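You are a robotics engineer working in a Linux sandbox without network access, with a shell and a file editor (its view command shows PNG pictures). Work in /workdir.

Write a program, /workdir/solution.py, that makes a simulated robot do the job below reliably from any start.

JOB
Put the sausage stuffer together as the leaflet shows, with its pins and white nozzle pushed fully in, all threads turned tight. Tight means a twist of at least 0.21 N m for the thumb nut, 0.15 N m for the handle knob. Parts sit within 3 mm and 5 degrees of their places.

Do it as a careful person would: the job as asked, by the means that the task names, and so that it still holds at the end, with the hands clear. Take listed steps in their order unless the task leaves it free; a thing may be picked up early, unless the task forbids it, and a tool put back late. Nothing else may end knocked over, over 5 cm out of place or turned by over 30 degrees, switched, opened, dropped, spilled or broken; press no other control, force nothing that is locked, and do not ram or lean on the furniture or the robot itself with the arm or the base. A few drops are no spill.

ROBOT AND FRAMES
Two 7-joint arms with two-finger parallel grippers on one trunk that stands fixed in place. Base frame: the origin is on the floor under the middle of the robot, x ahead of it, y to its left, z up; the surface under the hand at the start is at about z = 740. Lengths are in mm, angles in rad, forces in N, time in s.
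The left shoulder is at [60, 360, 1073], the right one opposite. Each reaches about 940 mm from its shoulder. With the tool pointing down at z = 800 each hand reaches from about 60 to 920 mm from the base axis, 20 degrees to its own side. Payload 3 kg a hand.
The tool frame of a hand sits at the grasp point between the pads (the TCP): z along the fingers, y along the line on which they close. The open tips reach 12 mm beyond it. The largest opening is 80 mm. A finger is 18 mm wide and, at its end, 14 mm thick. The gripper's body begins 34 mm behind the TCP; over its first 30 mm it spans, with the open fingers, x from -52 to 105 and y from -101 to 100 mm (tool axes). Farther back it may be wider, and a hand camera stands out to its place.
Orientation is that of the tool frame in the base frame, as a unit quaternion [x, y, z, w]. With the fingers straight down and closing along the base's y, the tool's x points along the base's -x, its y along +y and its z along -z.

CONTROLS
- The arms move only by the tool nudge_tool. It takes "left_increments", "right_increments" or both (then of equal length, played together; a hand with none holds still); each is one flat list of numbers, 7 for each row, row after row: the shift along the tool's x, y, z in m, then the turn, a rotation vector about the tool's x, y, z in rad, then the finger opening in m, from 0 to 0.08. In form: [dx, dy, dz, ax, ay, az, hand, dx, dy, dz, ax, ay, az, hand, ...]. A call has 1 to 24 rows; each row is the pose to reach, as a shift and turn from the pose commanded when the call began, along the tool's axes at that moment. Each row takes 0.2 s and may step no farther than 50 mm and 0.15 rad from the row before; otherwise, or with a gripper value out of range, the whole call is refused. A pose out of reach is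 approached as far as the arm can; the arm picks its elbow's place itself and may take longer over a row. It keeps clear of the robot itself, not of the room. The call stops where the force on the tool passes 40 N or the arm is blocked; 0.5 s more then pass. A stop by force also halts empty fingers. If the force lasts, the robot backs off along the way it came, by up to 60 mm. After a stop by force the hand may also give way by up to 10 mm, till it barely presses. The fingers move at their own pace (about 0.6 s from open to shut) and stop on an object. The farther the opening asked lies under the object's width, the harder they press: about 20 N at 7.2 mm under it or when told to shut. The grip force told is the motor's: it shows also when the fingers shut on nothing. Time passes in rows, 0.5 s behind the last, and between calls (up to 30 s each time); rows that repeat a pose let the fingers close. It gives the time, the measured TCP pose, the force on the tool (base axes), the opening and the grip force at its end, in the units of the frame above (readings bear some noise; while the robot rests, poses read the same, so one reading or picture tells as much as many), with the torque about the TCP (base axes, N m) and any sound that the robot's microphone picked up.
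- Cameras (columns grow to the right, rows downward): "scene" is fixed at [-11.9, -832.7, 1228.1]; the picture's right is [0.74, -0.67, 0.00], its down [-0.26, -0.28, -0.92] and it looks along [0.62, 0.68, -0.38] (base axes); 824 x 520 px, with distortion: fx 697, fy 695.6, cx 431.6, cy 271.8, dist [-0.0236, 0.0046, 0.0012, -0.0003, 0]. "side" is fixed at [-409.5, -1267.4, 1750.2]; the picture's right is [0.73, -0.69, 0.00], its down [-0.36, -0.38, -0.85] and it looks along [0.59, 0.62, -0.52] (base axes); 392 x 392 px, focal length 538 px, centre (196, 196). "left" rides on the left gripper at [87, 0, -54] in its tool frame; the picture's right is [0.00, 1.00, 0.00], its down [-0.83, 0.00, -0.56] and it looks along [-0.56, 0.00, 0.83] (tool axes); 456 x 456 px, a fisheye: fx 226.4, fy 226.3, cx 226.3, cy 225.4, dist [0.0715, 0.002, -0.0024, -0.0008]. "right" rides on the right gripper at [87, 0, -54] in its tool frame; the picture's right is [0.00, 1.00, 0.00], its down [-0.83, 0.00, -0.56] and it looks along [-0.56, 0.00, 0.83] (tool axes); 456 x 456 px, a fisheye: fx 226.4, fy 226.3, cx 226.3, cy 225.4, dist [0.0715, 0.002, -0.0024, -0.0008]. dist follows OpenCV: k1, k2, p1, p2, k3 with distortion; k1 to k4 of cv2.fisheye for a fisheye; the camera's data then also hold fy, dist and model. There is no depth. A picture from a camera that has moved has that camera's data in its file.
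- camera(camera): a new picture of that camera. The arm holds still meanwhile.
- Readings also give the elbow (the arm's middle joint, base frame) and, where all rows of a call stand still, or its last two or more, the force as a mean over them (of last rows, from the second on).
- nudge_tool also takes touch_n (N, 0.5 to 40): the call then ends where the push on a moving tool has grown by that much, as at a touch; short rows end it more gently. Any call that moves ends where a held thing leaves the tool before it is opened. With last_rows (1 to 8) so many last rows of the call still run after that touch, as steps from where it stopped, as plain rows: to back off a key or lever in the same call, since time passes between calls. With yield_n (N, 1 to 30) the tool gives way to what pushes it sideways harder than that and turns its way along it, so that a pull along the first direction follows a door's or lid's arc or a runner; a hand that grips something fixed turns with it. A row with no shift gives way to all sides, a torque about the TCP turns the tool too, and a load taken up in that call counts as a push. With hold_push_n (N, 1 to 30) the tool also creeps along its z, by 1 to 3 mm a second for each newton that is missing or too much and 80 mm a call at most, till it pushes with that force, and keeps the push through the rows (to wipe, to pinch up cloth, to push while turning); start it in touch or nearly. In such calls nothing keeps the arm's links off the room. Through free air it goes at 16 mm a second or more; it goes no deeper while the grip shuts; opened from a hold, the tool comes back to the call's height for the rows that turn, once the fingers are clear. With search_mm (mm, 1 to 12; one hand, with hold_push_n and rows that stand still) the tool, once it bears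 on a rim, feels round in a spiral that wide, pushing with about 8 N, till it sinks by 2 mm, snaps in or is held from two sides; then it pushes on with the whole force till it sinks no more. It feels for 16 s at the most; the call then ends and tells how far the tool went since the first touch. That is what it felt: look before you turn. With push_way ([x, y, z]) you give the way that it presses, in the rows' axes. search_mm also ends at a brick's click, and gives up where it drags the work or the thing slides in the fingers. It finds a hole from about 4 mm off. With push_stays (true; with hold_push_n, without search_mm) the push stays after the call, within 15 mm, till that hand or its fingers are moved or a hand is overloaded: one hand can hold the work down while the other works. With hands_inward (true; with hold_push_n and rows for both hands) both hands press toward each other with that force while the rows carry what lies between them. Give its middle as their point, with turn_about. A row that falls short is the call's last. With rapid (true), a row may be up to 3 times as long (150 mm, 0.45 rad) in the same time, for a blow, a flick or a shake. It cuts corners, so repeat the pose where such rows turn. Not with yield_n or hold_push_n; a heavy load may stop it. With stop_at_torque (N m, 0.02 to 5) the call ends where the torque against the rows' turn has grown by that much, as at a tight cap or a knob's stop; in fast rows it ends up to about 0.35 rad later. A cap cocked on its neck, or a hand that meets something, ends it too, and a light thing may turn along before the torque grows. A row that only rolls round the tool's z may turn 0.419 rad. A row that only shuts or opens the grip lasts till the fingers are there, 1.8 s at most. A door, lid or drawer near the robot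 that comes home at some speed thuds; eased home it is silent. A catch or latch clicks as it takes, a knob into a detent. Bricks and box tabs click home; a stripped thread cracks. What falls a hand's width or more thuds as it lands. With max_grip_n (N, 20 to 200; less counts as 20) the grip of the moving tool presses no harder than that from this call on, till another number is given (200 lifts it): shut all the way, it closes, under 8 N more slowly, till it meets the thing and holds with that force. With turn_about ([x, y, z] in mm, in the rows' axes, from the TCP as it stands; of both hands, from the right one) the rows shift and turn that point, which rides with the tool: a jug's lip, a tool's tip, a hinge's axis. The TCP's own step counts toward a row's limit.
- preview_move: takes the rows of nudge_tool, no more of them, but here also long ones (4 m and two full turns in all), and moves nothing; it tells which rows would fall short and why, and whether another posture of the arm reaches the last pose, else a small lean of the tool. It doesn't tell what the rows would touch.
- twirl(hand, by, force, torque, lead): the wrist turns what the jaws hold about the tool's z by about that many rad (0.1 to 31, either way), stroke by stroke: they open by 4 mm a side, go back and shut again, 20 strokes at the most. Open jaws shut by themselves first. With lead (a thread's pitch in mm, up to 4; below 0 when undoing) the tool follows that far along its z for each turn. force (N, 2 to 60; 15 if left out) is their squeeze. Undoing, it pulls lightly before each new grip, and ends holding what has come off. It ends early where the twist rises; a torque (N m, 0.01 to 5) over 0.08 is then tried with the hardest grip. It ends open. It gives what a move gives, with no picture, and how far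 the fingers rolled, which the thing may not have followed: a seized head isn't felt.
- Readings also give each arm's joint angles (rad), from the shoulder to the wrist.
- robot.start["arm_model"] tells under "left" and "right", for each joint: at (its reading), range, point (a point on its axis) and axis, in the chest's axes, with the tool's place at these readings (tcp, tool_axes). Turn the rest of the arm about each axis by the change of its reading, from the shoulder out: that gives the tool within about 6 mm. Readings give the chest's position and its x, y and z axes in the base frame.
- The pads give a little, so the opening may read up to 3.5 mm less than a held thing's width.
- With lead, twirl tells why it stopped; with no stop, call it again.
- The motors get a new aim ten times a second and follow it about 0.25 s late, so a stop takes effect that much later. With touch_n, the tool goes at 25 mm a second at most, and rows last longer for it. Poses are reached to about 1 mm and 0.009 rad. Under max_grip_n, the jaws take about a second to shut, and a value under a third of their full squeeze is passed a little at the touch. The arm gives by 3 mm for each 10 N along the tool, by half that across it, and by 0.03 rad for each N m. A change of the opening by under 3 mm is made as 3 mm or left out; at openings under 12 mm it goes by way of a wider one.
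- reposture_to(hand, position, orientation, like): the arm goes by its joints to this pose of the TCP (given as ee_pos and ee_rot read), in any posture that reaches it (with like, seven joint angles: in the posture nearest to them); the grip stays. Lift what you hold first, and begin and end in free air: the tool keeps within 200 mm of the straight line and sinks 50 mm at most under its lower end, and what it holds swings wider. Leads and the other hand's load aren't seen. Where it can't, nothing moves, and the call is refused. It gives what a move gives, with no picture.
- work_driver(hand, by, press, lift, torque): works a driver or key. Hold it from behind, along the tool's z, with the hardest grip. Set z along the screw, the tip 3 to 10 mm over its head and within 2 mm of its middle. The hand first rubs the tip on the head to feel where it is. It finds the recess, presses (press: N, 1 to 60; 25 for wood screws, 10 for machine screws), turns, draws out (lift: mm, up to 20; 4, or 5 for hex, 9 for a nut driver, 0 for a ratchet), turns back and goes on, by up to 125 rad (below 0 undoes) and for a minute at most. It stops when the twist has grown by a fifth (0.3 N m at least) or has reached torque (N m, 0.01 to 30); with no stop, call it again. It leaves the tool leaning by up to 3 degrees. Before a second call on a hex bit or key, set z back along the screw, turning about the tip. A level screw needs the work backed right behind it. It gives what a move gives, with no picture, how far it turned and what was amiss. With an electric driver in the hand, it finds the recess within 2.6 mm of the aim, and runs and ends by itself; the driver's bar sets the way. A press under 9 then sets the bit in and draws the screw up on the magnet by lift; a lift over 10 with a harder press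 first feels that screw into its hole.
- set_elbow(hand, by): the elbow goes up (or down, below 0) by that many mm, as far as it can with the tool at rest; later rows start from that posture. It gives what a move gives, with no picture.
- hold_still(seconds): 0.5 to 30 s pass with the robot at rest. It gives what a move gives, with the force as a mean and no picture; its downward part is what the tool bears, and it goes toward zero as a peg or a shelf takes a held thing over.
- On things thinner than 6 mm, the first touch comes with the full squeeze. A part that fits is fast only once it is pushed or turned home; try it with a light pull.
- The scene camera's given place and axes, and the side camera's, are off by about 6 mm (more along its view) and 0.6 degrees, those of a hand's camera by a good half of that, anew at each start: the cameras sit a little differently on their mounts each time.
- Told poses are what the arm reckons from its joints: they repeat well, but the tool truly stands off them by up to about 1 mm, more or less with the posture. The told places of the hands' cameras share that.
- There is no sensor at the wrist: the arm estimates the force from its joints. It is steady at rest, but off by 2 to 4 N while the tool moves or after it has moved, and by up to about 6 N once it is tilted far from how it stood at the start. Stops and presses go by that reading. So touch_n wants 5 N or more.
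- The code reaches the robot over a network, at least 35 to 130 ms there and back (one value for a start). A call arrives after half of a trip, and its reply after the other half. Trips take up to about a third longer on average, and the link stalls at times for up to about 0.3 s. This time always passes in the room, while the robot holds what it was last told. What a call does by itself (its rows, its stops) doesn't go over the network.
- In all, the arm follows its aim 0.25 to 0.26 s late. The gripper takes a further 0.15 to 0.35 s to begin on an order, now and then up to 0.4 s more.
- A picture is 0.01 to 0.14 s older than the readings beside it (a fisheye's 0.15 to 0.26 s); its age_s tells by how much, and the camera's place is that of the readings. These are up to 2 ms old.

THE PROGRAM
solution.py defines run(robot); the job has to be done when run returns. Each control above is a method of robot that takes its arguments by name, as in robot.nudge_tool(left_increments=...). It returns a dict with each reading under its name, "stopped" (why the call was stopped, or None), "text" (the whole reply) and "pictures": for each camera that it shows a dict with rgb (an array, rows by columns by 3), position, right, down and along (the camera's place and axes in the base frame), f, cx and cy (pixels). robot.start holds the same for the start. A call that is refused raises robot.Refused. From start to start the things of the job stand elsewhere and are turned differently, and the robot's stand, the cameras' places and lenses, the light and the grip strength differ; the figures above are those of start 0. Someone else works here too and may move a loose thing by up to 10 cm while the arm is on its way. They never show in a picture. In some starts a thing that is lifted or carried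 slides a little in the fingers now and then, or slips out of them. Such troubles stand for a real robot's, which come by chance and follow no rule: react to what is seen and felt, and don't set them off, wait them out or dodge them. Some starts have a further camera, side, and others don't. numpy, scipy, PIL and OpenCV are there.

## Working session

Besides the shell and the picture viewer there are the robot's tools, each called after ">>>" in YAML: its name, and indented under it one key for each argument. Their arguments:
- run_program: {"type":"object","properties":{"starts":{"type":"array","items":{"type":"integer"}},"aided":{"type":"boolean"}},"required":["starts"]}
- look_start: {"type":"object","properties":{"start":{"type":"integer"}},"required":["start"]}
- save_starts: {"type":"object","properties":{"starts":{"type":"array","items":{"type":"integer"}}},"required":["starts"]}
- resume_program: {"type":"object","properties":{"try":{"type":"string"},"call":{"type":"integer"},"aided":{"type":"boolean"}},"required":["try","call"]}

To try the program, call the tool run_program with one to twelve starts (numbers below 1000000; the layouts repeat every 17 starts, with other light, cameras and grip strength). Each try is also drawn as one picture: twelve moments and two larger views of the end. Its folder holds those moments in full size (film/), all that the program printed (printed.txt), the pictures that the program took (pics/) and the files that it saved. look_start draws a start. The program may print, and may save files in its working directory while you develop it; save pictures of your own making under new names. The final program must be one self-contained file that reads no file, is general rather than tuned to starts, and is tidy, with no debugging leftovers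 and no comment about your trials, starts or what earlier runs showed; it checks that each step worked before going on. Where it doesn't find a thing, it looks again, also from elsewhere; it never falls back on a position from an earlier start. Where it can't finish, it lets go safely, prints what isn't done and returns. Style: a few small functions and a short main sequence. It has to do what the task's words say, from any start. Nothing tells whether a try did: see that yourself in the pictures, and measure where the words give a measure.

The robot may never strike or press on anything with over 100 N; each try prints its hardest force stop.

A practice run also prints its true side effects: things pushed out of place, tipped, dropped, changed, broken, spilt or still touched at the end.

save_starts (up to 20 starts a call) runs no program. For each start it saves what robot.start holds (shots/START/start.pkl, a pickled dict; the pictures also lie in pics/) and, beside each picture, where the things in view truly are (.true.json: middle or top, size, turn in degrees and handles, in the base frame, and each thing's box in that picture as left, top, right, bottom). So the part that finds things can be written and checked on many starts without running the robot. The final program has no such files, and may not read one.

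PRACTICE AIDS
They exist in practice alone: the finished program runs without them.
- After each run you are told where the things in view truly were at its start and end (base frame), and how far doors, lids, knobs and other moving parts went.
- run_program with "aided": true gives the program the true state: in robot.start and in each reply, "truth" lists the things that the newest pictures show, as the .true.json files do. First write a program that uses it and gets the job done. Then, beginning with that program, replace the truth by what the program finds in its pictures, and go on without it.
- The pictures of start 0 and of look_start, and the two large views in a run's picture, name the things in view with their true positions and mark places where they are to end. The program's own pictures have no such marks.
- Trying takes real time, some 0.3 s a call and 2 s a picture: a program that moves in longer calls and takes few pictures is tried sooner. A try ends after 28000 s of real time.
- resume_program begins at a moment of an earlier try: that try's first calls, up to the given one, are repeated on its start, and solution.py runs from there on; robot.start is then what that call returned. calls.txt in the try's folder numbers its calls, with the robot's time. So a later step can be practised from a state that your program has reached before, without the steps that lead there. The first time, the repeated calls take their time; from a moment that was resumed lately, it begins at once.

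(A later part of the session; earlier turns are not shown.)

>>> run_program:
  starts: [87,88,89,90,91,92,93,94,95,96,97,98]

```text
start 87: the program ran to its end; ended at 2194 s after 1087 calls; force stops 2, the hardest at 40 N; side effects: none; picture: runs/073_start87/film.png
truly, at the start (base frame, mm): stuffer base middle [626.0, -168.0, 768.0], turned 125.0 degrees; column middle [715.0, 171.0, 834.0], turned -126.0 degrees; lock pin middle [436.0, -143.0, 748.0], turned 122.0 degrees; column middle [683.0, 126.0, 834.0], turned -126.0 degrees; lock pin middle [443.0, -287.0, 748.0], turned -96.0 degrees; stuffer barrel middle [468.0, -535.0, 797.0], turned 155.0 degrees; wide nozzle middle [631.0, 173.0, 770.0], turned -108.0 degrees; plunger middle [645.0, -419.0, 850.0], turned -77.0 degrees; barrel cover middle [429.0, -363.0, 754.0], turned -90.0 degrees; cross bar middle [454.0, 139.0, 746.0], turned -77.0 degrees; plunger handle middle [375.0, 102.0, 748.0], turned -99.0 degrees; narrow nozzle middle [652.0, 83.0, 827.0], turned -126.0 degrees; thumb nut middle [394.0, -16.0, 751.0], turned 4.0 degrees; thumb nut middle [376.0, -245.0, 751.0], turned 106.0 degrees; handle knob middle [631.0, -605.0, 752.0], turned 139.0 degrees; leaflet middle [892.0, -233.0, 873.0], turned -92.0 degrees
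truly, at the end (base frame, mm): stuffer base middle [575.0, -87.0, 768.0], turned 125.0 degrees; column middle [622.0, -161.0, 844.0], turned -56.0 degrees; lock pin middle [631.0, -154.0, 780.0], turned 125.0 degrees; column middle [522.0, -17.0, 844.0], turned -57.0 degrees; lock pin middle [531.0, -10.0, 780.0], turned 123.0 degrees; stuffer barrel middle [583.0, -81.0, 813.0], turned 124.0 degrees; wide nozzle middle [657.0, -31.0, 777.0], turned -69.0 degrees; plunger middle [572.0, -90.0, 870.0], turned -119.0 degrees; barrel cover middle [572.0, -90.0, 878.0], turned -85.0 degrees; cross bar middle [572.0, -90.0, 912.0], turned -55.0 degrees; plunger handle middle [571.0, -89.0, 958.0], turned -55.0 degrees; narrow nozzle middle [493.0, -63.0, 813.0], turned -115.0 degrees; thumb nut middle [622.0, -161.0, 929.0], turned 97.0 degrees; thumb nut middle [522.0, -17.0, 929.0], turned 151.0 degrees; handle knob middle [572.0, -90.0, 978.0], turned 176.0 degrees
Setback: the fingers came down on something at the pin
Setback: the fingers came down on something at the pin
Setback: the fingers came down on something at the pin
Setback: the fingers came down on something at the pin
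The stuffer is put together.

start 88: the program ran to its end; ended at 2033 s after 1162 calls; force stops 0; side effects: none; picture: runs/073_start88/film.png
truly, at the start (base frame, mm): stuffer base middle [679.0, -23.0, 768.0], turned -175.0 degrees; column middle [767.0, 331.0, 834.0], turned -86.0 degrees; lock pin middle [660.0, 144.0, 748.0], turned -111.0 degrees; column middle [770.0, 277.0, 834.0], turned -86.0 degrees; lock pin middle [508.0, -87.0, 748.0], turned -176.0 degrees; stuffer barrel middle [734.0, -260.0, 797.0], turned 140.0 degrees; wide nozzle middle [700.0, 279.0, 770.0], turned -68.0 degrees; plunger middle [633.0, -487.0, 850.0], turned -130.0 degrees; barrel cover middle [569.0, -200.0, 754.0], turned 64.0 degrees; cross bar middle [560.0, 303.0, 746.0], turned 105.0 degrees; plunger handle middle [462.0, 80.0, 748.0], turned -110.0 degrees; narrow nozzle middle [774.0, 224.0, 827.0], turned -86.0 degrees; thumb nut middle [418.0, -334.0, 751.0], turned -104.0 degrees; thumb nut middle [505.0, -312.0, 751.0], turned 120.0 degrees; handle knob middle [473.0, -255.0, 752.0], turned -11.0 degrees; parts holder middle [733.0, 279.0, 767.0], turned -86.0 degrees
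truly, at the end (base frame, mm): stuffer base middle [649.0, -25.0, 768.0], turned -175.0 degrees; column middle [765.0, 331.0, 834.0], turned -87.0 degrees; lock pin middle [660.0, 144.0, 748.0], turned -111.0 degrees; column middle [737.0, -22.0, 844.0], turned -175.0 degrees; lock pin middle [431.0, -175.0, 748.0], turned 151.0 degrees; stuffer barrel middle [734.0, -260.0, 797.0], turned 140.0 degrees; wide nozzle middle [699.0, 280.0, 770.0], turned -69.0 degrees; plunger middle [611.0, -476.0, 850.0], turned -140.0 degrees; barrel cover middle [569.0, -200.0, 754.0], turned 64.0 degrees; cross bar middle [560.0, 303.0, 746.0], turned 105.0 degrees; plunger handle middle [462.0, 80.0, 748.0], turned -110.0 degrees; narrow nozzle middle [587.0, -84.0, 813.0], turned -115.0 degrees; thumb nut middle [418.0, -334.0, 751.0], turned -104.0 degrees; thumb nut middle [505.0, -312.0, 751.0], turned 120.0 degrees; handle knob middle [473.0, -255.0, 752.0], turned -11.0 degrees
Setback: the left arm stopped: stopped in row 5 (left hand): the held thing left the tool; the commanded pose is now the measured one
Setback: no free way for the left arm
Setback: the column is no longer where it was
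Setback: the column is no longer where it was
Setback: the column is no longer where it was
Setback: the column is no longer where it was
Setback: the column is no longer where it was
Setback: the column is no longer where it was
Setback: no way to bring the column to its place
Setback: the column is no longer where it was
Setback: the column is no longer where it was
Setback: the column is no longer where it was
Setback: the column is no longer where it was
Setback: the column is no longer where it was
Setback: the column is no longer where it was
Setback: the column is no longer where it was
Not done: column, pin, pin, barrel, white nozzle, plunger, cover, bar, nut, nut, handle, knob

start 89: the program ran to its end; ended at 4403 s after 2584 calls; force stops 0; side effects: none; picture: runs/073_start89/film.png
truly, at the start (base frame, mm): stuffer base middle [552.0, -14.0, 768.0], turned -171.0 degrees; column middle [686.0, 276.0, 834.0], turned -102.0 degrees; lock pin middle [431.0, 132.0, 748.0], turned -62.0 degrees; column middle [675.0, 222.0, 834.0], turned -102.0 degrees; lock pin middle [580.0, 116.0, 748.0], turned 85.0 degrees; stuffer barrel middle [575.0, -247.0, 797.0], turned 8.0 degrees; wide nozzle middle [608.0, 244.0, 770.0], turned -83.0 degrees; plunger middle [667.0, -421.0, 850.0], turned -65.0 degrees; barrel cover middle [431.0, -297.0, 754.0], turned 171.0 degrees; cross bar middle [521.0, 269.0, 746.0], turned 87.0 degrees; plunger handle middle [430.0, 226.0, 748.0], turned 43.0 degrees; narrow nozzle middle [664.0, 170.0, 827.0], turned -102.0 degrees; thumb nut middle [419.0, -196.0, 751.0], turned -114.0 degrees; thumb nut middle [359.0, -189.0, 751.0], turned -90.0 degrees; handle knob middle [579.0, -420.0, 752.0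], turned 156.0 degrees; parts holder middle [639.0, 235.0, 767.0], turned -102.0 degrees
truly, at the end (base frame, mm): stuffer base middle [552.0, -14.0, 768.0], turned -171.0 degrees; column middle [466.0, -32.0, 844.0], turned -172.0 degrees; lock pin middle [638.0, 7.0, 780.0], turned -172.0 degrees; column middle [639.0, -4.0, 844.0], turned 9.0 degrees; lock pin middle [464.0, -21.0, 780.0], turned -171.0 degrees; stuffer barrel middle [550.0, -5.0, 813.0], turned -171.0 degrees; wide nozzle middle [536.0, 84.0, 778.0], turned -115.0 degrees; plunger middle [552.0, -19.0, 870.0], turned -44.0 degrees; barrel cover middle [552.0, -19.0, 878.0], turned -89.0 degrees; cross bar middle [552.0, -19.0, 912.0], turned -171.0 degrees; plunger handle middle [552.0, -20.0, 958.0], turned 10.0 degrees; narrow nozzle middle [495.0, -77.0, 813.0], turned -125.0 degrees; thumb nut middle [466.0, -32.0, 929.0], turned -154.0 degrees; thumb nut middle [639.0, -4.0, 929.0], turned 72.0 degrees; handle knob middle [552.0, -19.0, 978.0], turned 103.0 degrees
Setback: the pin is no longer where it was
Setback: the white nozzle does not go home
Setback: the white nozzle does not go home
Setback: the white nozzle does not go home
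Setback: the white nozzle does not go home
Setback: the white nozzle does not go home
Setback: the white nozzle does not go home
Setback: the white nozzle does not go home
Setback: the white nozzle does not go home
Setback: the white nozzle does not go home
Setback: the white nozzle does not go home
Setback: the white nozzle does not go home
Setback: the white nozzle does not go home
Setback: the white nozzle does not go home
Setback: the white nozzle does not go home
Setback: the white nozzle does not go home
Not done: the last push of the pins and the white nozzle

start 90: the program ran to its end; ended at 4123 s after 2414 calls; force stops 0; side effects: none; picture: runs/073_start90/film.png
truly, at the start (base frame, mm): stuffer base middle [739.0, -25.0, 768.0], turned -96.0 degrees; column middle [752.0, 324.0, 834.0], turned -73.0 degrees; lock pin middle [619.0, -256.0, 748.0], turned 59.0 degrees; column middle [769.0, 272.0, 834.0], turned -73.0 degrees; lock pin middle [589.0, 370.0, 748.0], turned -88.0 degrees; stuffer barrel middle [751.0, -321.0, 797.0], turned 15.0 degrees; wide nozzle middle [700.0, 258.0, 770.0], turned -54.0 degrees; plunger middle [883.0, -371.0, 850.0], turned -69.0 degrees; barrel cover middle [613.0, -517.0, 754.0], turned -8.0 degrees; cross bar middle [873.0, 230.0, 746.0], turned -91.0 degrees; plunger handle middle [590.0, 71.0, 748.0], turned 114.0 degrees; narrow nozzle middle [784.0, 221.0, 827.0], turned -73.0 degrees; thumb nut middle [556.0, -60.0, 751.0], turned -6.0 degrees; thumb nut middle [556.0, -195.0, 751.0], turned -147.0 degrees; handle knob middle [539.0, -398.0, 752.0], turned -82.0 degrees; parts holder middle [731.0, 266.0, 767.0], turned -73.0 degrees
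truly, at the end (base frame, mm): stuffer base middle [710.0, -28.0, 768.0], turned -97.0 degrees; column middle [704.0, -116.0, 844.0], turned -97.0 degrees; lock pin middle [693.0, -114.0, 780.0], turned -96.0 degrees; column middle [725.0, 59.0, 844.0], turned -98.0 degrees; lock pin middle [713.0, 60.0, 780.0], turned -95.0 degrees; stuffer barrel middle [701.0, -27.0, 813.0], turned -97.0 degrees; wide nozzle middle [612.0, -16.0, 778.0], turned -49.0 degrees; plunger middle [715.0, -29.0, 870.0], turned -71.0 degrees; barrel cover middle [715.0, -28.0, 878.0], turned 39.0 degrees; cross bar middle [715.0, -28.0, 912.0], turned 83.0 degrees; plunger handle middle [578.0, 275.0, 748.0], turned 150.0 degrees; narrow nozzle middle [756.0, -100.0, 813.0], turned 169.0 degrees; thumb nut middle [725.0, 59.0, 929.0], turned 23.0 degrees; thumb nut middle [1193.0, -452.0, 751.0], turned 163.0 degrees; handle knob middle [539.0, -398.0, 752.0], turned -82.0 degrees
Setback: the right arm stopped: stopped in row 16 (right hand): the held thing left the tool; the commanded pose is now the measured one
Setback: the right arm stopped: stopped in row 5 (right hand): the held thing left the tool; the commanded pose is now the measured one
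Setback: the nut is not in its place
Setback: cannot find the nut
Setback: cannot find the nut
Setback: cannot find the nut
Setback: cannot find the nut
Setback: cannot find the nut
Setback: cannot find the nut
Setback: cannot find the nut
Setback: cannot find the nut
Setback: cannot find the nut
Setback: cannot find the nut
Setback: cannot find the nut
Setback: cannot find the nut
Setback: cannot find the nut
Not done: nut, handle, knob

start 91: the program ran to its end; ended at 2309 s after 994 calls; force stops 0; side effects: none; picture: runs/073_start91/film.png
truly, at the start (base frame, mm): stuffer base middle [709.0, -76.0, 768.0], turned -86.0 degrees; column middle [828.0, 232.0, 834.0], turned -93.0 degrees; lock pin middle [565.0, -221.0, 748.0], turned 70.0 degrees; column middle [825.0, 178.0, 834.0], turned -93.0 degrees; lock pin middle [853.0, -191.0, 748.0], turned -97.0 degrees; stuffer barrel middle [819.0, -367.0, 797.0], turned -77.0 degrees; wide nozzle middle [756.0, 189.0, 770.0], turned -75.0 degrees; plunger middle [508.0, -426.0, 850.0], turned 13.0 degrees; barrel cover middle [684.0, -336.0, 754.0], turned 177.0 degrees; cross bar middle [635.0, 224.0, 746.0], turned -83.0 degrees; plunger handle middle [540.0, 177.0, 748.0], turned -33.0 degrees; narrow nozzle middle [823.0, 125.0, 827.0], turned -93.0 degrees; thumb nut middle [545.0, -31.0, 751.0], turned -103.0 degrees; thumb nut middle [654.0, -244.0, 751.0], turned -101.0 degrees; handle knob middle [849.0, -458.0, 752.0], turned -121.0 degrees; parts holder middle [788.0, 185.0, 767.0], turned -93.0 degrees
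truly, at the end (base frame, mm): stuffer base middle [690.0, -77.0, 768.0], turned -85.0 degrees; column middle [686.0, 12.0, 844.0], turned 94.0 degrees; lock pin middle [690.0, -165.0, 780.0], turned -85.0 degrees; column middle [701.0, -164.0, 844.0], turned -85.0 degrees; lock pin middle [675.0, 11.0, 780.0], turned -87.0 degrees; stuffer barrel middle [680.0, -77.0, 813.0], turned -86.0 degrees; wide nozzle middle [590.0, -84.0, 777.0], turned 81.0 degrees; plunger middle [694.0, -77.0, 870.0], turned -20.0 degrees; barrel cover middle [694.0, -77.0, 878.0], turned 85.0 degrees; cross bar middle [695.0, -76.0, 912.0], turned -85.0 degrees; plunger handle middle [695.0, -76.0, 958.0], turned -87.0 degrees; narrow nozzle middle [749.0, -138.0, 813.0], turned 170.0 degrees; thumb nut middle [701.0, -164.0, 929.0], turned -115.0 degrees; thumb nut middle [686.0, 12.0, 929.0], turned -92.0 degrees; handle knob middle [694.0, -77.0, 978.0], turned -104.0 degrees
Setback: the knob does not get tight
The stuffer is put together.

start 92: the program ran to its end; ended at 2086 s after 1044 calls; force stops 0; side effects: none; picture: runs/073_start92/film.png
truly, at the start (base frame, mm): stuffer base middle [740.0, -74.0, 768.0], turned 106.0 degrees; column middle [785.0, 253.0, 834.0], turned -102.0 degrees; lock pin middle [578.0, -41.0, 748.0], turned -101.0 degrees; column middle [773.0, 199.0, 834.0], turned -102.0 degrees; lock pin middle [478.0, 44.0, 748.0], turned -176.0 degrees; stuffer barrel middle [624.0, -341.0, 797.0], turned -18.0 degrees; wide nozzle middle [706.0, 221.0, 770.0], turned -83.0 degrees; plunger middle [800.0, -375.0, 850.0], turned 97.0 degrees; barrel cover middle [589.0, -487.0, 754.0], turned -77.0 degrees; cross bar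 middle [578.0, 241.0, 746.0], turned 87.0 degrees; plunger handle middle [486.0, 279.0, 748.0], turned 10.0 degrees; narrow nozzle middle [762.0, 148.0, 827.0], turned -102.0 degrees; thumb nut middle [814.0, -249.0, 751.0], turned 81.0 degrees; thumb nut middle [600.0, -229.0, 751.0], turned 104.0 degrees; handle knob middle [489.0, -159.0, 752.0], turned -158.0 degrees; parts holder middle [738.0, 212.0, 767.0], turned -102.0 degrees
truly, at the end (base frame, mm): stuffer base middle [627.0, -82.0, 768.0], turned 103.0 degrees; column middle [604.0, 3.0, 844.0], turned -79.0 degrees; lock pin middle [653.0, -166.0, 780.0], turned 102.0 degrees; column middle [642.0, -168.0, 844.0], turned -79.0 degrees; lock pin middle [615.0, 6.0, 780.0], turned 103.0 degrees; stuffer barrel middle [636.0, -79.0, 813.0], turned 103.0 degrees; wide nozzle middle [724.0, -60.0, 778.0], turned -81.0 degrees; plunger middle [623.0, -83.0, 870.0], turned 43.0 degrees; barrel cover middle [622.0, -82.0, 878.0], turned 71.0 degrees; cross bar middle [622.0, -83.0, 912.0], turned 103.0 degrees; plunger handle middle [623.0, -82.0, 958.0], turned -77.0 degrees; narrow nozzle middle [559.0, -29.0, 813.0], turned -107.0 degrees; thumb nut middle [604.0, 3.0, 929.0], turned 83.0 degrees; thumb nut middle [642.0, -168.0, 929.0], turned -108.0 degrees; handle knob middle [623.0, -83.0, 978.0], turned 154.0 degrees
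Setback: the left arm stopped: stopped in row 5 (left hand): the held thing left the tool; the commanded pose is now the measured one
Setback: the left arm stopped: stopped in row 13 (left hand): the held thing left the tool; the commanded pose is now the measured one
The stuffer is put together.

start 93: the program ran to its end; ended at 2896 s after 1655 calls; force stops 0; side effects: none; picture: runs/073_start93/film.png
truly, at the start (base frame, mm): stuffer base middle [775.0, -161.0, 768.0], turned -88.0 degrees; column middle [743.0, 235.0, 834.0], turned -92.0 degrees; lock pin middle [573.0, -231.0, 748.0], turned -10.0 degrees; column middle [741.0, 180.0, 834.0], turned -92.0 degrees; lock pin middle [491.0, 8.0, 748.0], turned -50.0 degrees; stuffer barrel middle [799.0, -351.0, 797.0], turned -91.0 degrees; wide nozzle middle [672.0, 190.0, 770.0], turned -73.0 degrees; plunger middle [534.0, -87.0, 850.0], turned -106.0 degrees; barrel cover middle [710.0, -547.0, 754.0], turned -5.0 degrees; cross bar middle [567.0, 141.0, 746.0], turned 91.0 degrees; plunger handle middle [509.0, 177.0, 748.0], turned -78.0 degrees; narrow nozzle middle [740.0, 127.0, 827.0], turned -92.0 degrees; thumb nut middle [611.0, -403.0, 751.0], turned -51.0 degrees; thumb nut middle [644.0, -24.0, 751.0], turned -119.0 degrees; handle knob middle [825.0, -443.0, 752.0], turned 176.0 degrees; parts holder middle [704.0, 186.0, 767.0], turned -92.0 degrees
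truly, at the end (base frame, mm): stuffer base middle [775.0, -161.0, 768.0], turned -88.0 degrees; column middle [783.0, -249.0, 844.0], turned -89.0 degrees; lock pin middle [764.0, -73.0, 780.0], turned -88.0 degrees; column middle [775.0, -73.0, 844.0], turned -89.0 degrees; lock pin middle [771.0, -249.0, 780.0], turned -88.0 degrees; stuffer barrel middle [766.0, -162.0, 813.0], turned -87.0 degrees; wide nozzle middle [676.0, -166.0, 777.0], turned 80.0 degrees; plunger middle [779.0, -161.0, 870.0], turned -71.0 degrees; barrel cover middle [779.0, -161.0, 878.0], turned 87.0 degrees; cross bar middle [779.0, -161.0, 912.0], turned 93.0 degrees; plunger handle middle [779.0, -161.0, 958.0], turned -88.0 degrees; narrow nozzle middle [831.0, -225.0, 813.0], turned -178.0 degrees; thumb nut middle [775.0, -73.0, 929.0], turned -6.0 degrees; thumb nut middle [783.0, -249.0, 929.0], turned -136.0 degrees; handle knob middle [779.0, -161.0, 978.0], turned 162.0 degrees
Setback: the white nozzle does not go home
Setback: the white nozzle does not go home
Setback: the white nozzle does not go home
Setback: the white nozzle does not go home
Setback: the white nozzle does not go home
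Setback: the white nozzle does not go home
Setback: the white nozzle does not go home
Setback: the white nozzle does not go home
The stuffer is put together.

start 94: the program ran to its end; ended at 1953 s after 956 calls; force stops 0; side effects: none; picture: runs/073_start94/film.png
truly, at the start (base frame, mm): stuffer base middle [780.0, -136.0, 768.0], turned -78.0 degrees; column middle [801.0, 179.0, 834.0], turned -91.0 degrees; lock pin middle [615.0, 112.0, 748.0], turned -52.0 degrees; column middle [800.0, 124.0, 834.0], turned -91.0 degrees; lock pin middle [633.0, -46.0, 748.0], turned 104.0 degrees; stuffer barrel middle [889.0, -522.0, 797.0], turned -45.0 degrees; wide nozzle middle [730.0, 132.0, 770.0], turned -73.0 degrees; plunger middle [586.0, -464.0, 850.0], turned -107.0 degrees; barrel cover middle [716.0, -449.0, 754.0], turned -76.0 degrees; cross bar middle [532.0, 71.0, 746.0], turned 100.0 degrees; plunger handle middle [890.0, 225.0, 748.0], turned 65.0 degrees; narrow nozzle middle [799.0, 71.0, 827.0], turned -91.0 degrees; thumb nut middle [530.0, -200.0, 751.0], turned -161.0 degrees; thumb nut middle [654.0, -340.0, 751.0], turned 147.0 degrees; handle knob middle [695.0, -557.0, 752.0], turned -8.0 degrees; parts holder middle [763.0, 129.0, 767.0], turned -91.0 degrees
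truly, at the end (base frame, mm): stuffer base middle [780.0, -136.0, 768.0], turned -78.0 degrees; column middle [767.0, -49.0, 844.0], turned -79.0 degrees; lock pin middle [756.0, -51.0, 780.0], turned -79.0 degrees; column middle [802.0, -221.0, 844.0], turned -79.0 degrees; lock pin middle [791.0, -223.0, 780.0], turned -79.0 degrees; stuffer barrel middle [771.0, -137.0, 813.0], turned -78.0 degrees; wide nozzle middle [683.0, -156.0, 778.0], turned 96.0 degrees; plunger middle [785.0, -135.0, 870.0], turned -46.0 degrees; barrel cover middle [785.0, -135.0, 878.0], turned 18.0 degrees; cross bar middle [784.0, -134.0, 912.0], turned -78.0 degrees; plunger handle middle [784.0, -135.0, 958.0], turned 102.0 degrees; narrow nozzle middle [846.0, -190.0, 813.0], turned -139.0 degrees; thumb nut middle [802.0, -221.0, 929.0], turned -120.0 degrees; thumb nut middle [767.0, -49.0, 929.0], turned -158.0 degrees; handle knob middle [785.0, -135.0, 978.0], turned -149.0 degrees
Setback: the pin is no longer where it was
Setback: the right arm stopped: stopped in row 5 (right hand): the held thing left the tool; the commanded pose is now the measured one
The stuffer is put together.

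start 95: the program ran to its end; ended at 1792 s after 843 calls; force stops 0; side effects: none; picture: runs/073_start95/film.png
truly, at the start (base frame, mm): stuffer base middle [664.0, -31.0, 768.0], turned 56.0 degrees; column middle [752.0, 317.0, 834.0], turned -78.0 degrees; lock pin middle [480.0, 135.0, 748.0], turned 10.0 degrees; column middle [763.0, 264.0, 834.0], turned -78.0 degrees; lock pin middle [438.0, 60.0, 748.0], turned -94.0 degrees; stuffer barrel middle [726.0, -277.0, 797.0], turned 79.0 degrees; wide nozzle middle [693.0, 256.0, 770.0], turned -59.0 degrees; plunger middle [549.0, -415.0, 850.0], turned -116.0 degrees; barrel cover middle [540.0, -262.0, 754.0], turned 8.0 degrees; cross bar middle [583.0, 253.0, 746.0], turned -90.0 degrees; plunger handle middle [503.0, 306.0, 748.0], turned -90.0 degrees; narrow nozzle middle [774.0, 212.0, 827.0], turned -78.0 degrees; thumb nut middle [486.0, -146.0, 751.0], turned 0.0 degrees; thumb nut middle [418.0, -152.0, 751.0], turned 62.0 degrees; handle knob middle [829.0, -360.0, 752.0], turned -170.0 degrees; parts holder middle [726.0, 261.0, 767.0], turned -78.0 degrees
truly, at the end (base frame, mm): stuffer base middle [604.0, -31.0, 768.0], turned 55.0 degrees; column middle [651.0, 44.0, 844.0], turned -126.0 degrees; lock pin middle [660.0, 37.0, 780.0], turned 55.0 degrees; column middle [551.0, -101.0, 844.0], turned -126.0 degrees; lock pin middle [560.0, -108.0, 780.0], turned 55.0 degrees; stuffer barrel middle [612.0, -37.0, 813.0], turned 56.0 degrees; wide nozzle middle [686.0, -88.0, 777.0], turned -141.0 degrees; plunger middle [600.0, -28.0, 870.0], turned 171.0 degrees; barrel cover middle [600.0, -28.0, 878.0], turned -175.0 degrees; cross bar middle [601.0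, -29.0, 912.0], turned -124.0 degrees; plunger handle middle [600.0, -28.0, 958.0], turned -123.0 degrees; narrow nozzle middle [598.0, 54.0, 813.0], turned -109.0 degrees; thumb nut middle [651.0, 44.0, 929.0], turned 6.0 degrees; thumb nut middle [551.0, -101.0, 929.0], turned 104.0 degrees; handle knob middle [600.0, -28.0, 978.0], turned 137.0 degrees
The stuffer is put together.

start 96: the program ran to its end; ended at 1747 s after 850 calls; force stops 0; side effects: none; picture: runs/073_start96/film.png
truly, at the start (base frame, mm): stuffer base middle [743.0, -62.0, 768.0], turned -82.0 degrees; column middle [822.0, 279.0, 834.0], turned -106.0 degrees; lock pin middle [498.0, 21.0, 748.0], turned 134.0 degrees; column middle [807.0, 226.0, 834.0], turned -106.0 degrees; lock pin middle [580.0, -119.0, 748.0], turned 162.0 degrees; stuffer barrel middle [784.0, -356.0, 797.0], turned 26.0 degrees; wide nozzle middle [742.0, 253.0, 770.0], turned -88.0 degrees; plunger middle [761.0, -536.0, 850.0], turned 9.0 degrees; barrel cover middle [538.0, -223.0, 754.0], turned -90.0 degrees; cross bar middle [599.0, 245.0, 746.0], turned -79.0 degrees; plunger handle middle [590.0, 67.0, 748.0], turned 39.0 degrees; narrow nozzle middle [792.0, 175.0, 827.0], turned -106.0 degrees; thumb nut middle [505.0, -95.0, 751.0], turned -110.0 degrees; thumb nut middle [581.0, -17.0, 751.0], turned -78.0 degrees; handle knob middle [530.0, -381.0, 752.0], turned -8.0 degrees; parts holder middle [772.0, 241.0, 767.0], turned -106.0 degrees
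truly, at the end (base frame, mm): stuffer base middle [714.0, -35.0, 768.0], turned -81.0 degrees; column middle [732.0, -121.0, 844.0], turned -81.0 degrees; lock pin middle [694.0, 51.0, 780.0], turned -82.0 degrees; column middle [705.0, 53.0, 844.0], turned -82.0 degrees; lock pin middle [721.0, -123.0, 780.0], turned -81.0 degrees; stuffer barrel middle [705.0, -36.0, 813.0], turned -82.0 degrees; wide nozzle middle [616.0, -49.0, 777.0], turned 85.0 degrees; plunger middle [719.0, -33.0, 870.0], turned -31.0 degrees; barrel cover middle [719.0, -34.0, 878.0], turned 23.0 degrees; cross bar middle [719.0, -34.0, 912.0], turned -81.0 degrees; plunger handle middle [719.0, -33.0, 958.0], turned 98.0 degrees; narrow nozzle middle [778.0, -92.0, 813.0], turned 172.0 degrees; thumb nut middle [705.0, 53.0, 929.0], turned -103.0 degrees; thumb nut middle [732.0, -121.0, 929.0], turned -89.0 degrees; handle knob middle [719.0, -33.0, 978.0], turned -35.0 degrees
The stuffer is put together.

start 97: the program ran to its end; ended at 3510 s after 1735 calls; force stops 0; side effects: none; picture: runs/073_start97/film.png
truly, at the start (base frame, mm): stuffer base middle [701.0, -156.0, 768.0], turned -90.0 degrees; column middle [711.0, 137.0, 834.0], turned -83.0 degrees; lock pin middle [476.0, -256.0, 748.0], turned -109.0 degrees; column middle [718.0, 82.0, 834.0], turned -83.0 degrees; lock pin middle [465.0, -4.0, 748.0], turned -72.0 degrees; stuffer barrel middle [708.0, -432.0, 797.0], turned 109.0 degrees; wide nozzle middle [648.0, 81.0, 770.0], turned -65.0 degrees; plunger middle [705.0, -595.0, 850.0], turned -30.0 degrees; barrel cover middle [524.0, -376.0, 754.0], turned -81.0 degrees; cross bar middle [514.0, 139.0, 746.0], turned -126.0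 degrees; plunger handle middle [652.0, 261.0, 748.0], turned -76.0 degrees; narrow nozzle middle [724.0, 30.0, 827.0], turned -83.0 degrees; thumb nut middle [518.0, -99.0, 751.0], turned -80.0 degrees; thumb nut middle [534.0, -187.0, 751.0], turned -88.0 degrees; handle knob middle [429.0, -364.0, 752.0], turned -108.0 degrees; leaflet middle [943.0, -268.0, 873.0], turned -104.0 degrees
truly, at the end (base frame, mm): stuffer base middle [703.0, -182.0, 768.0], turned -91.0 degrees; column middle [709.0, -94.0, 844.0], turned -91.0 degrees; lock pin middle [693.0, -271.0, 780.0], turned -91.0 degrees; column middle [705.0, -270.0, 844.0], turned -91.0 degrees; lock pin middle [697.0, -94.0, 780.0], turned -91.0 degrees; stuffer barrel middle [692.0, -181.0, 819.0], turned -83.0 degrees; wide nozzle middle [647.0, 81.0, 770.0], turned -65.0 degrees; plunger middle [705.0, -595.0, 850.0], turned -30.0 degrees; barrel cover middle [524.0, -376.0, 754.0], turned -81.0 degrees; cross bar middle [514.0, 139.0, 746.0], turned -126.0 degrees; plunger handle middle [652.0, 261.0, 748.0], turned -76.0 degrees; narrow nozzle middle [755.0, -250.0, 813.0], turned -119.0 degrees; thumb nut middle [518.0, -99.0, 751.0], turned -80.0 degrees; thumb nut middle [446.0, 251.0, 751.0], turned -43.0 degrees; handle knob middle [429.0, -364.0, 752.0], turned -108.0 degrees
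Setback: the pin does not go in
Setback: the barrel is not in the hand
Setback: cannot find the barrel
Setback: cannot find the barrel
Setback: cannot find the barrel
Setback: cannot find the barrel
Setback: cannot find the barrel
Setback: cannot find the barrel
Setback: cannot find the barrel
Setback: cannot find the barrel
Setback: cannot find the barrel
Setback: cannot find the barrel
Setback: cannot find the barrel
Setback: cannot find the barrel
Setback: no way to bring the barrel to its place
Setback: cannot find the barrel
Not done: barrel, white nozzle, plunger, cover, bar, nut, nut, handle, knob

start 98: the program ran to its end; ended at 2378 s after 1154 calls; force stops 0; side effects: none; picture: runs/073_start98/film.png
truly, at the start (base frame, mm): stuffer base middle [683.0, -142.0, 768.0], turned -89.0 degrees; column middle [759.0, 180.0, 834.0], turned -113.0 degrees; lock pin middle [473.0, -99.0, 748.0], turned 133.0 degrees; column middle [737.0, 129.0, 834.0], turned -113.0 degrees; lock pin middle [493.0, -303.0, 748.0], turned -171.0 degrees; stuffer barrel middle [698.0, -351.0, 797.0], turned -79.0 degrees; wide nozzle middle [675.0, 164.0, 770.0], turned -95.0 degrees; plunger middle [612.0, -477.0, 850.0], turned 9.0 degrees; barrel cover middle [452.0, -422.0, 754.0], turned -145.0 degrees; cross bar middle [569.0, 112.0, 746.0], turned 93.0 degrees; plunger handle middle [462.0, 134.0, 748.0], turned 144.0 degrees; narrow nozzle middle [716.0, 81.0, 827.0], turned -113.0 degrees; thumb nut middle [546.0, -203.0, 751.0], turned -73.0 degrees; thumb nut middle [620.0, -560.0, 751.0], turned 135.0 degrees; handle knob middle [873.0, -363.0, 752.0], turned -78.0 degrees; parts holder middle [704.0, 149.0, 767.0], turned -113.0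 degrees
truly, at the end (base frame, mm): stuffer base middle [659.0, -118.0, 768.0], turned -89.0 degrees; column middle [665.0, -206.0, 844.0], turned -90.0 degrees; lock pin middle [650.0, -30.0, 780.0], turned -89.0 degrees; column middle [661.0, -30.0, 844.0], turned -89.0 degrees; lock pin middle [653.0, -206.0, 780.0], turned -89.0 degrees; stuffer barrel middle [649.0, -118.0, 813.0], turned -89.0 degrees; wide nozzle middle [559.0, -120.0, 777.0], turned -75.0 degrees; plunger middle [664.0, -118.0, 870.0], turned 9.0 degrees; barrel cover middle [663.0, -118.0, 878.0], turned -10.0 degrees; cross bar middle [664.0, -117.0, 912.0], turned 91.0 degrees; plunger handle middle [664.0, -118.0, 958.0], turned -89.0 degrees; narrow nozzle middle [714.0, -183.0, 813.0], turned -177.0 degrees; thumb nut middle [665.0, -206.0, 929.0], turned 98.0 degrees; thumb nut middle [661.0, -30.0, 929.0], turned -167.0 degrees; handle knob middle [664.0, -118.0, 978.0], turned 165.0 degrees
Setback: the right arm stopped: stopped in row 11 (right hand): the held thing left the tool; the commanded pose is now the measured one
Setback: the right arm stopped: stopped in row 5 (right hand): the held thing left the tool; the commanded pose is now the measured one
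Setback: the right arm stopped: stopped in row 12 (right hand): the held thing left the tool; the commanded pose is now the measured one
Setback: the left arm stopped: stopped in row 19 (left hand): the arm was blocked; the commanded pose is now the measured one
The stuffer is put together.
```

```bash
cd /workdir; ls runs/073_start88 | head; head -5 runs/073_start88/calls.txt; ls runs/073_start88/pics | head -8; cat runs/073_start88/pics/$(ls runs/073_start88/pics | grep json | sed -n 10p) | head -c 900; cat runs/073_start88/printed.txt | head -3
```

```text
calls.txt
film
film.png
pics
printed.txt
solution.py
1 1.0 s nudge_tool
2 4.2 s nudge_tool
3 6.4 s nudge_tool
4 7.6 s nudge_tool
5 8.8 s hold_still
000_left.json
000_left.png
000_right.json
000_right.png
000_scene.json
000_scene.png
000_side.json
000_side.png
{"position": [444.2, 50.9, 1142.5], "right": [0.0015, 1.0, -0.0059], "down": [0.9126, 0.001, 0.409], "along": [0.409, -0.0059, -0.9126], "f": 226.4, "cx": 226.3, "cy": 225.4, "fy": 226.3, "dist": [0.0715, 0.002, -0.0024, -0.0008], "model": "fisheye", "age_s": 0.161}Setback: the left arm stopped: stopped in row 5 (left hand): the held thing left the tool; the commanded pose is now the measured one
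Setback: no free way for the left arm
Setback: the column is no longer where it was
```

View /workdir/runs/073_start88/film.png

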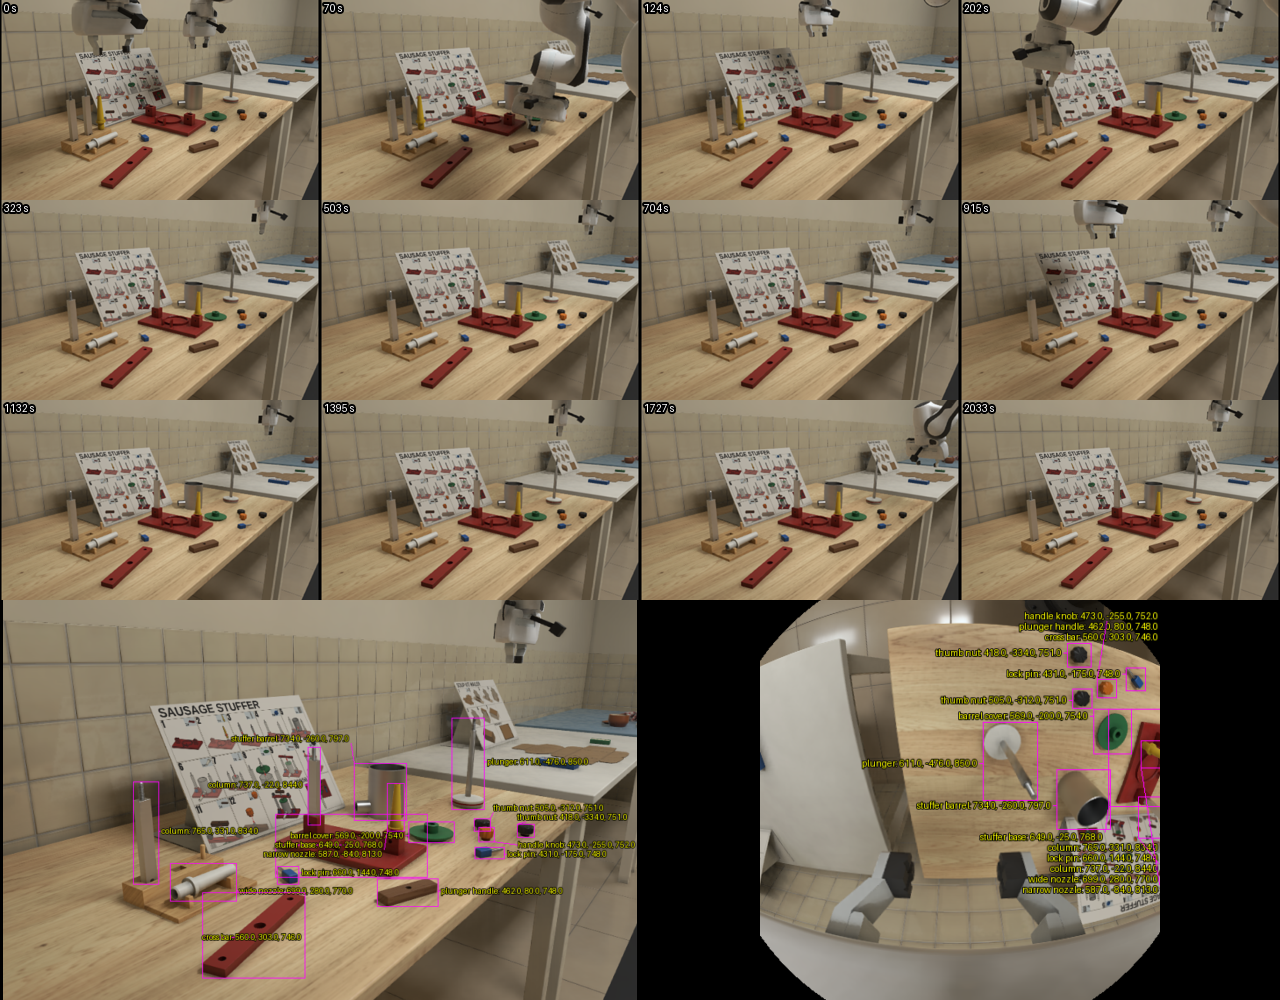

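```bash
cd /workdir && cat layouts.py | cut -c1-250; cat tools.py | head -20; for s in 88 89 90 97 87 91; do echo $s $(ls runs/073_start$s/pics/*.png | wc -l) $(grep -c camera runs/073_start$s/calls.txt); done; ls runs/073_start97/pics | grep png | sed -n '1,14p' | tr '\n' ' '
```

```text
import json,glob
NAMES={'stuffer base':'base','column':'column','lock pin':'pin','stuffer barrel':'barrel','wide nozzle':'white nozzle','narrow nozzle':'yellow nozzle','plunger':'plunger','barrel cover':'cover','cross bar':'bar','plunger handle':'handle','thumb nut':
def truth_list(k):
    out=[]
    for f in sorted(glob.glob(f'/workdir/shots/{k%17}/pics/*.true.json')):
        for t in json.load(open(f))['things']:
            if not any(o['name']==t['name'] and o['centre']==t['centre'] for o in out): out.append(t)
    return out
def things_from(truth):
    T=[]
    for t in truth:
        kind=NAMES.get(t['name'],'leaflet' if 'leaf' in t['name'] or 'instr' in t['name'] else None)
        if kind is None: print('unknown',t); continue
        P=pose((*t['centre'][:2],t['foot_top_z'][0]),t['yaw'])
        if kind=='base': P=P@pose((0,4,0))
        if kind=='barrel': P=P@pose((0,14.5,0))
        if kind=='pin': P=P@pose((0,0,8))@LYING
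        if kind in('column','white nozzle','yellow nozzle'): continue
        T.append(Thing(kind,P))
        if kind=='holder':
            h=T[-1]
            T+=[Thing(k,p,h) for k,p in HOLDER_LOAD]
    return T
import cv2, numpy as np, json, pickle, glob
def crop(src,box,scale,out):
    im=cv2.imread(src)
    x0,y0,x1,y1=box
    c=cv2.resize(im[y0:y1,x0:x1],None,fx=scale,fy=scale,interpolation=cv2.INTER_CUBIC)
    cv2.imwrite(out,c)
def montage(files,cols,out,scale=1,labels=None):
    ims=[cv2.imread(f) if isinstance(f,str) else f for f in files]
    ims=[cv2.resize(i,None,fx=scale,fy=scale,interpolation=cv2.INTER_CUBIC if scale>1 else cv2.INTER_AREA) for i in ims]
    h=max(i.shape[0] for i in ims); w=max(i.shape[1] for i in ims)
    rows=(len(ims)+cols-1)//cols
    M=np.zeros((rows*h,cols*w,3),np.uint8)
    for k,i in enumerate(ims):
        M[k//cols*h:k//cols*h+i.shape[0],k%cols*w:k%cols*w+i.shape[1]]=i
        if labels: cv2.putText(M,str(labels[k]),(k%cols*w+3,k//cols*h+14),0,0.45,(0,255,255),1)
    cv2.imwrite(out,M)
88 291 287
89 378 374
90 599 595
97 466 462
87 194 190
91 151 147
000_left.png 000_right.png 000_scene.png 000_side.png 007_right.png 011_right.png 015_right.png 018_right.png 023_left.png 027_left.png 030_left.png 034_left.png 040_right.png 053_right.png 
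```

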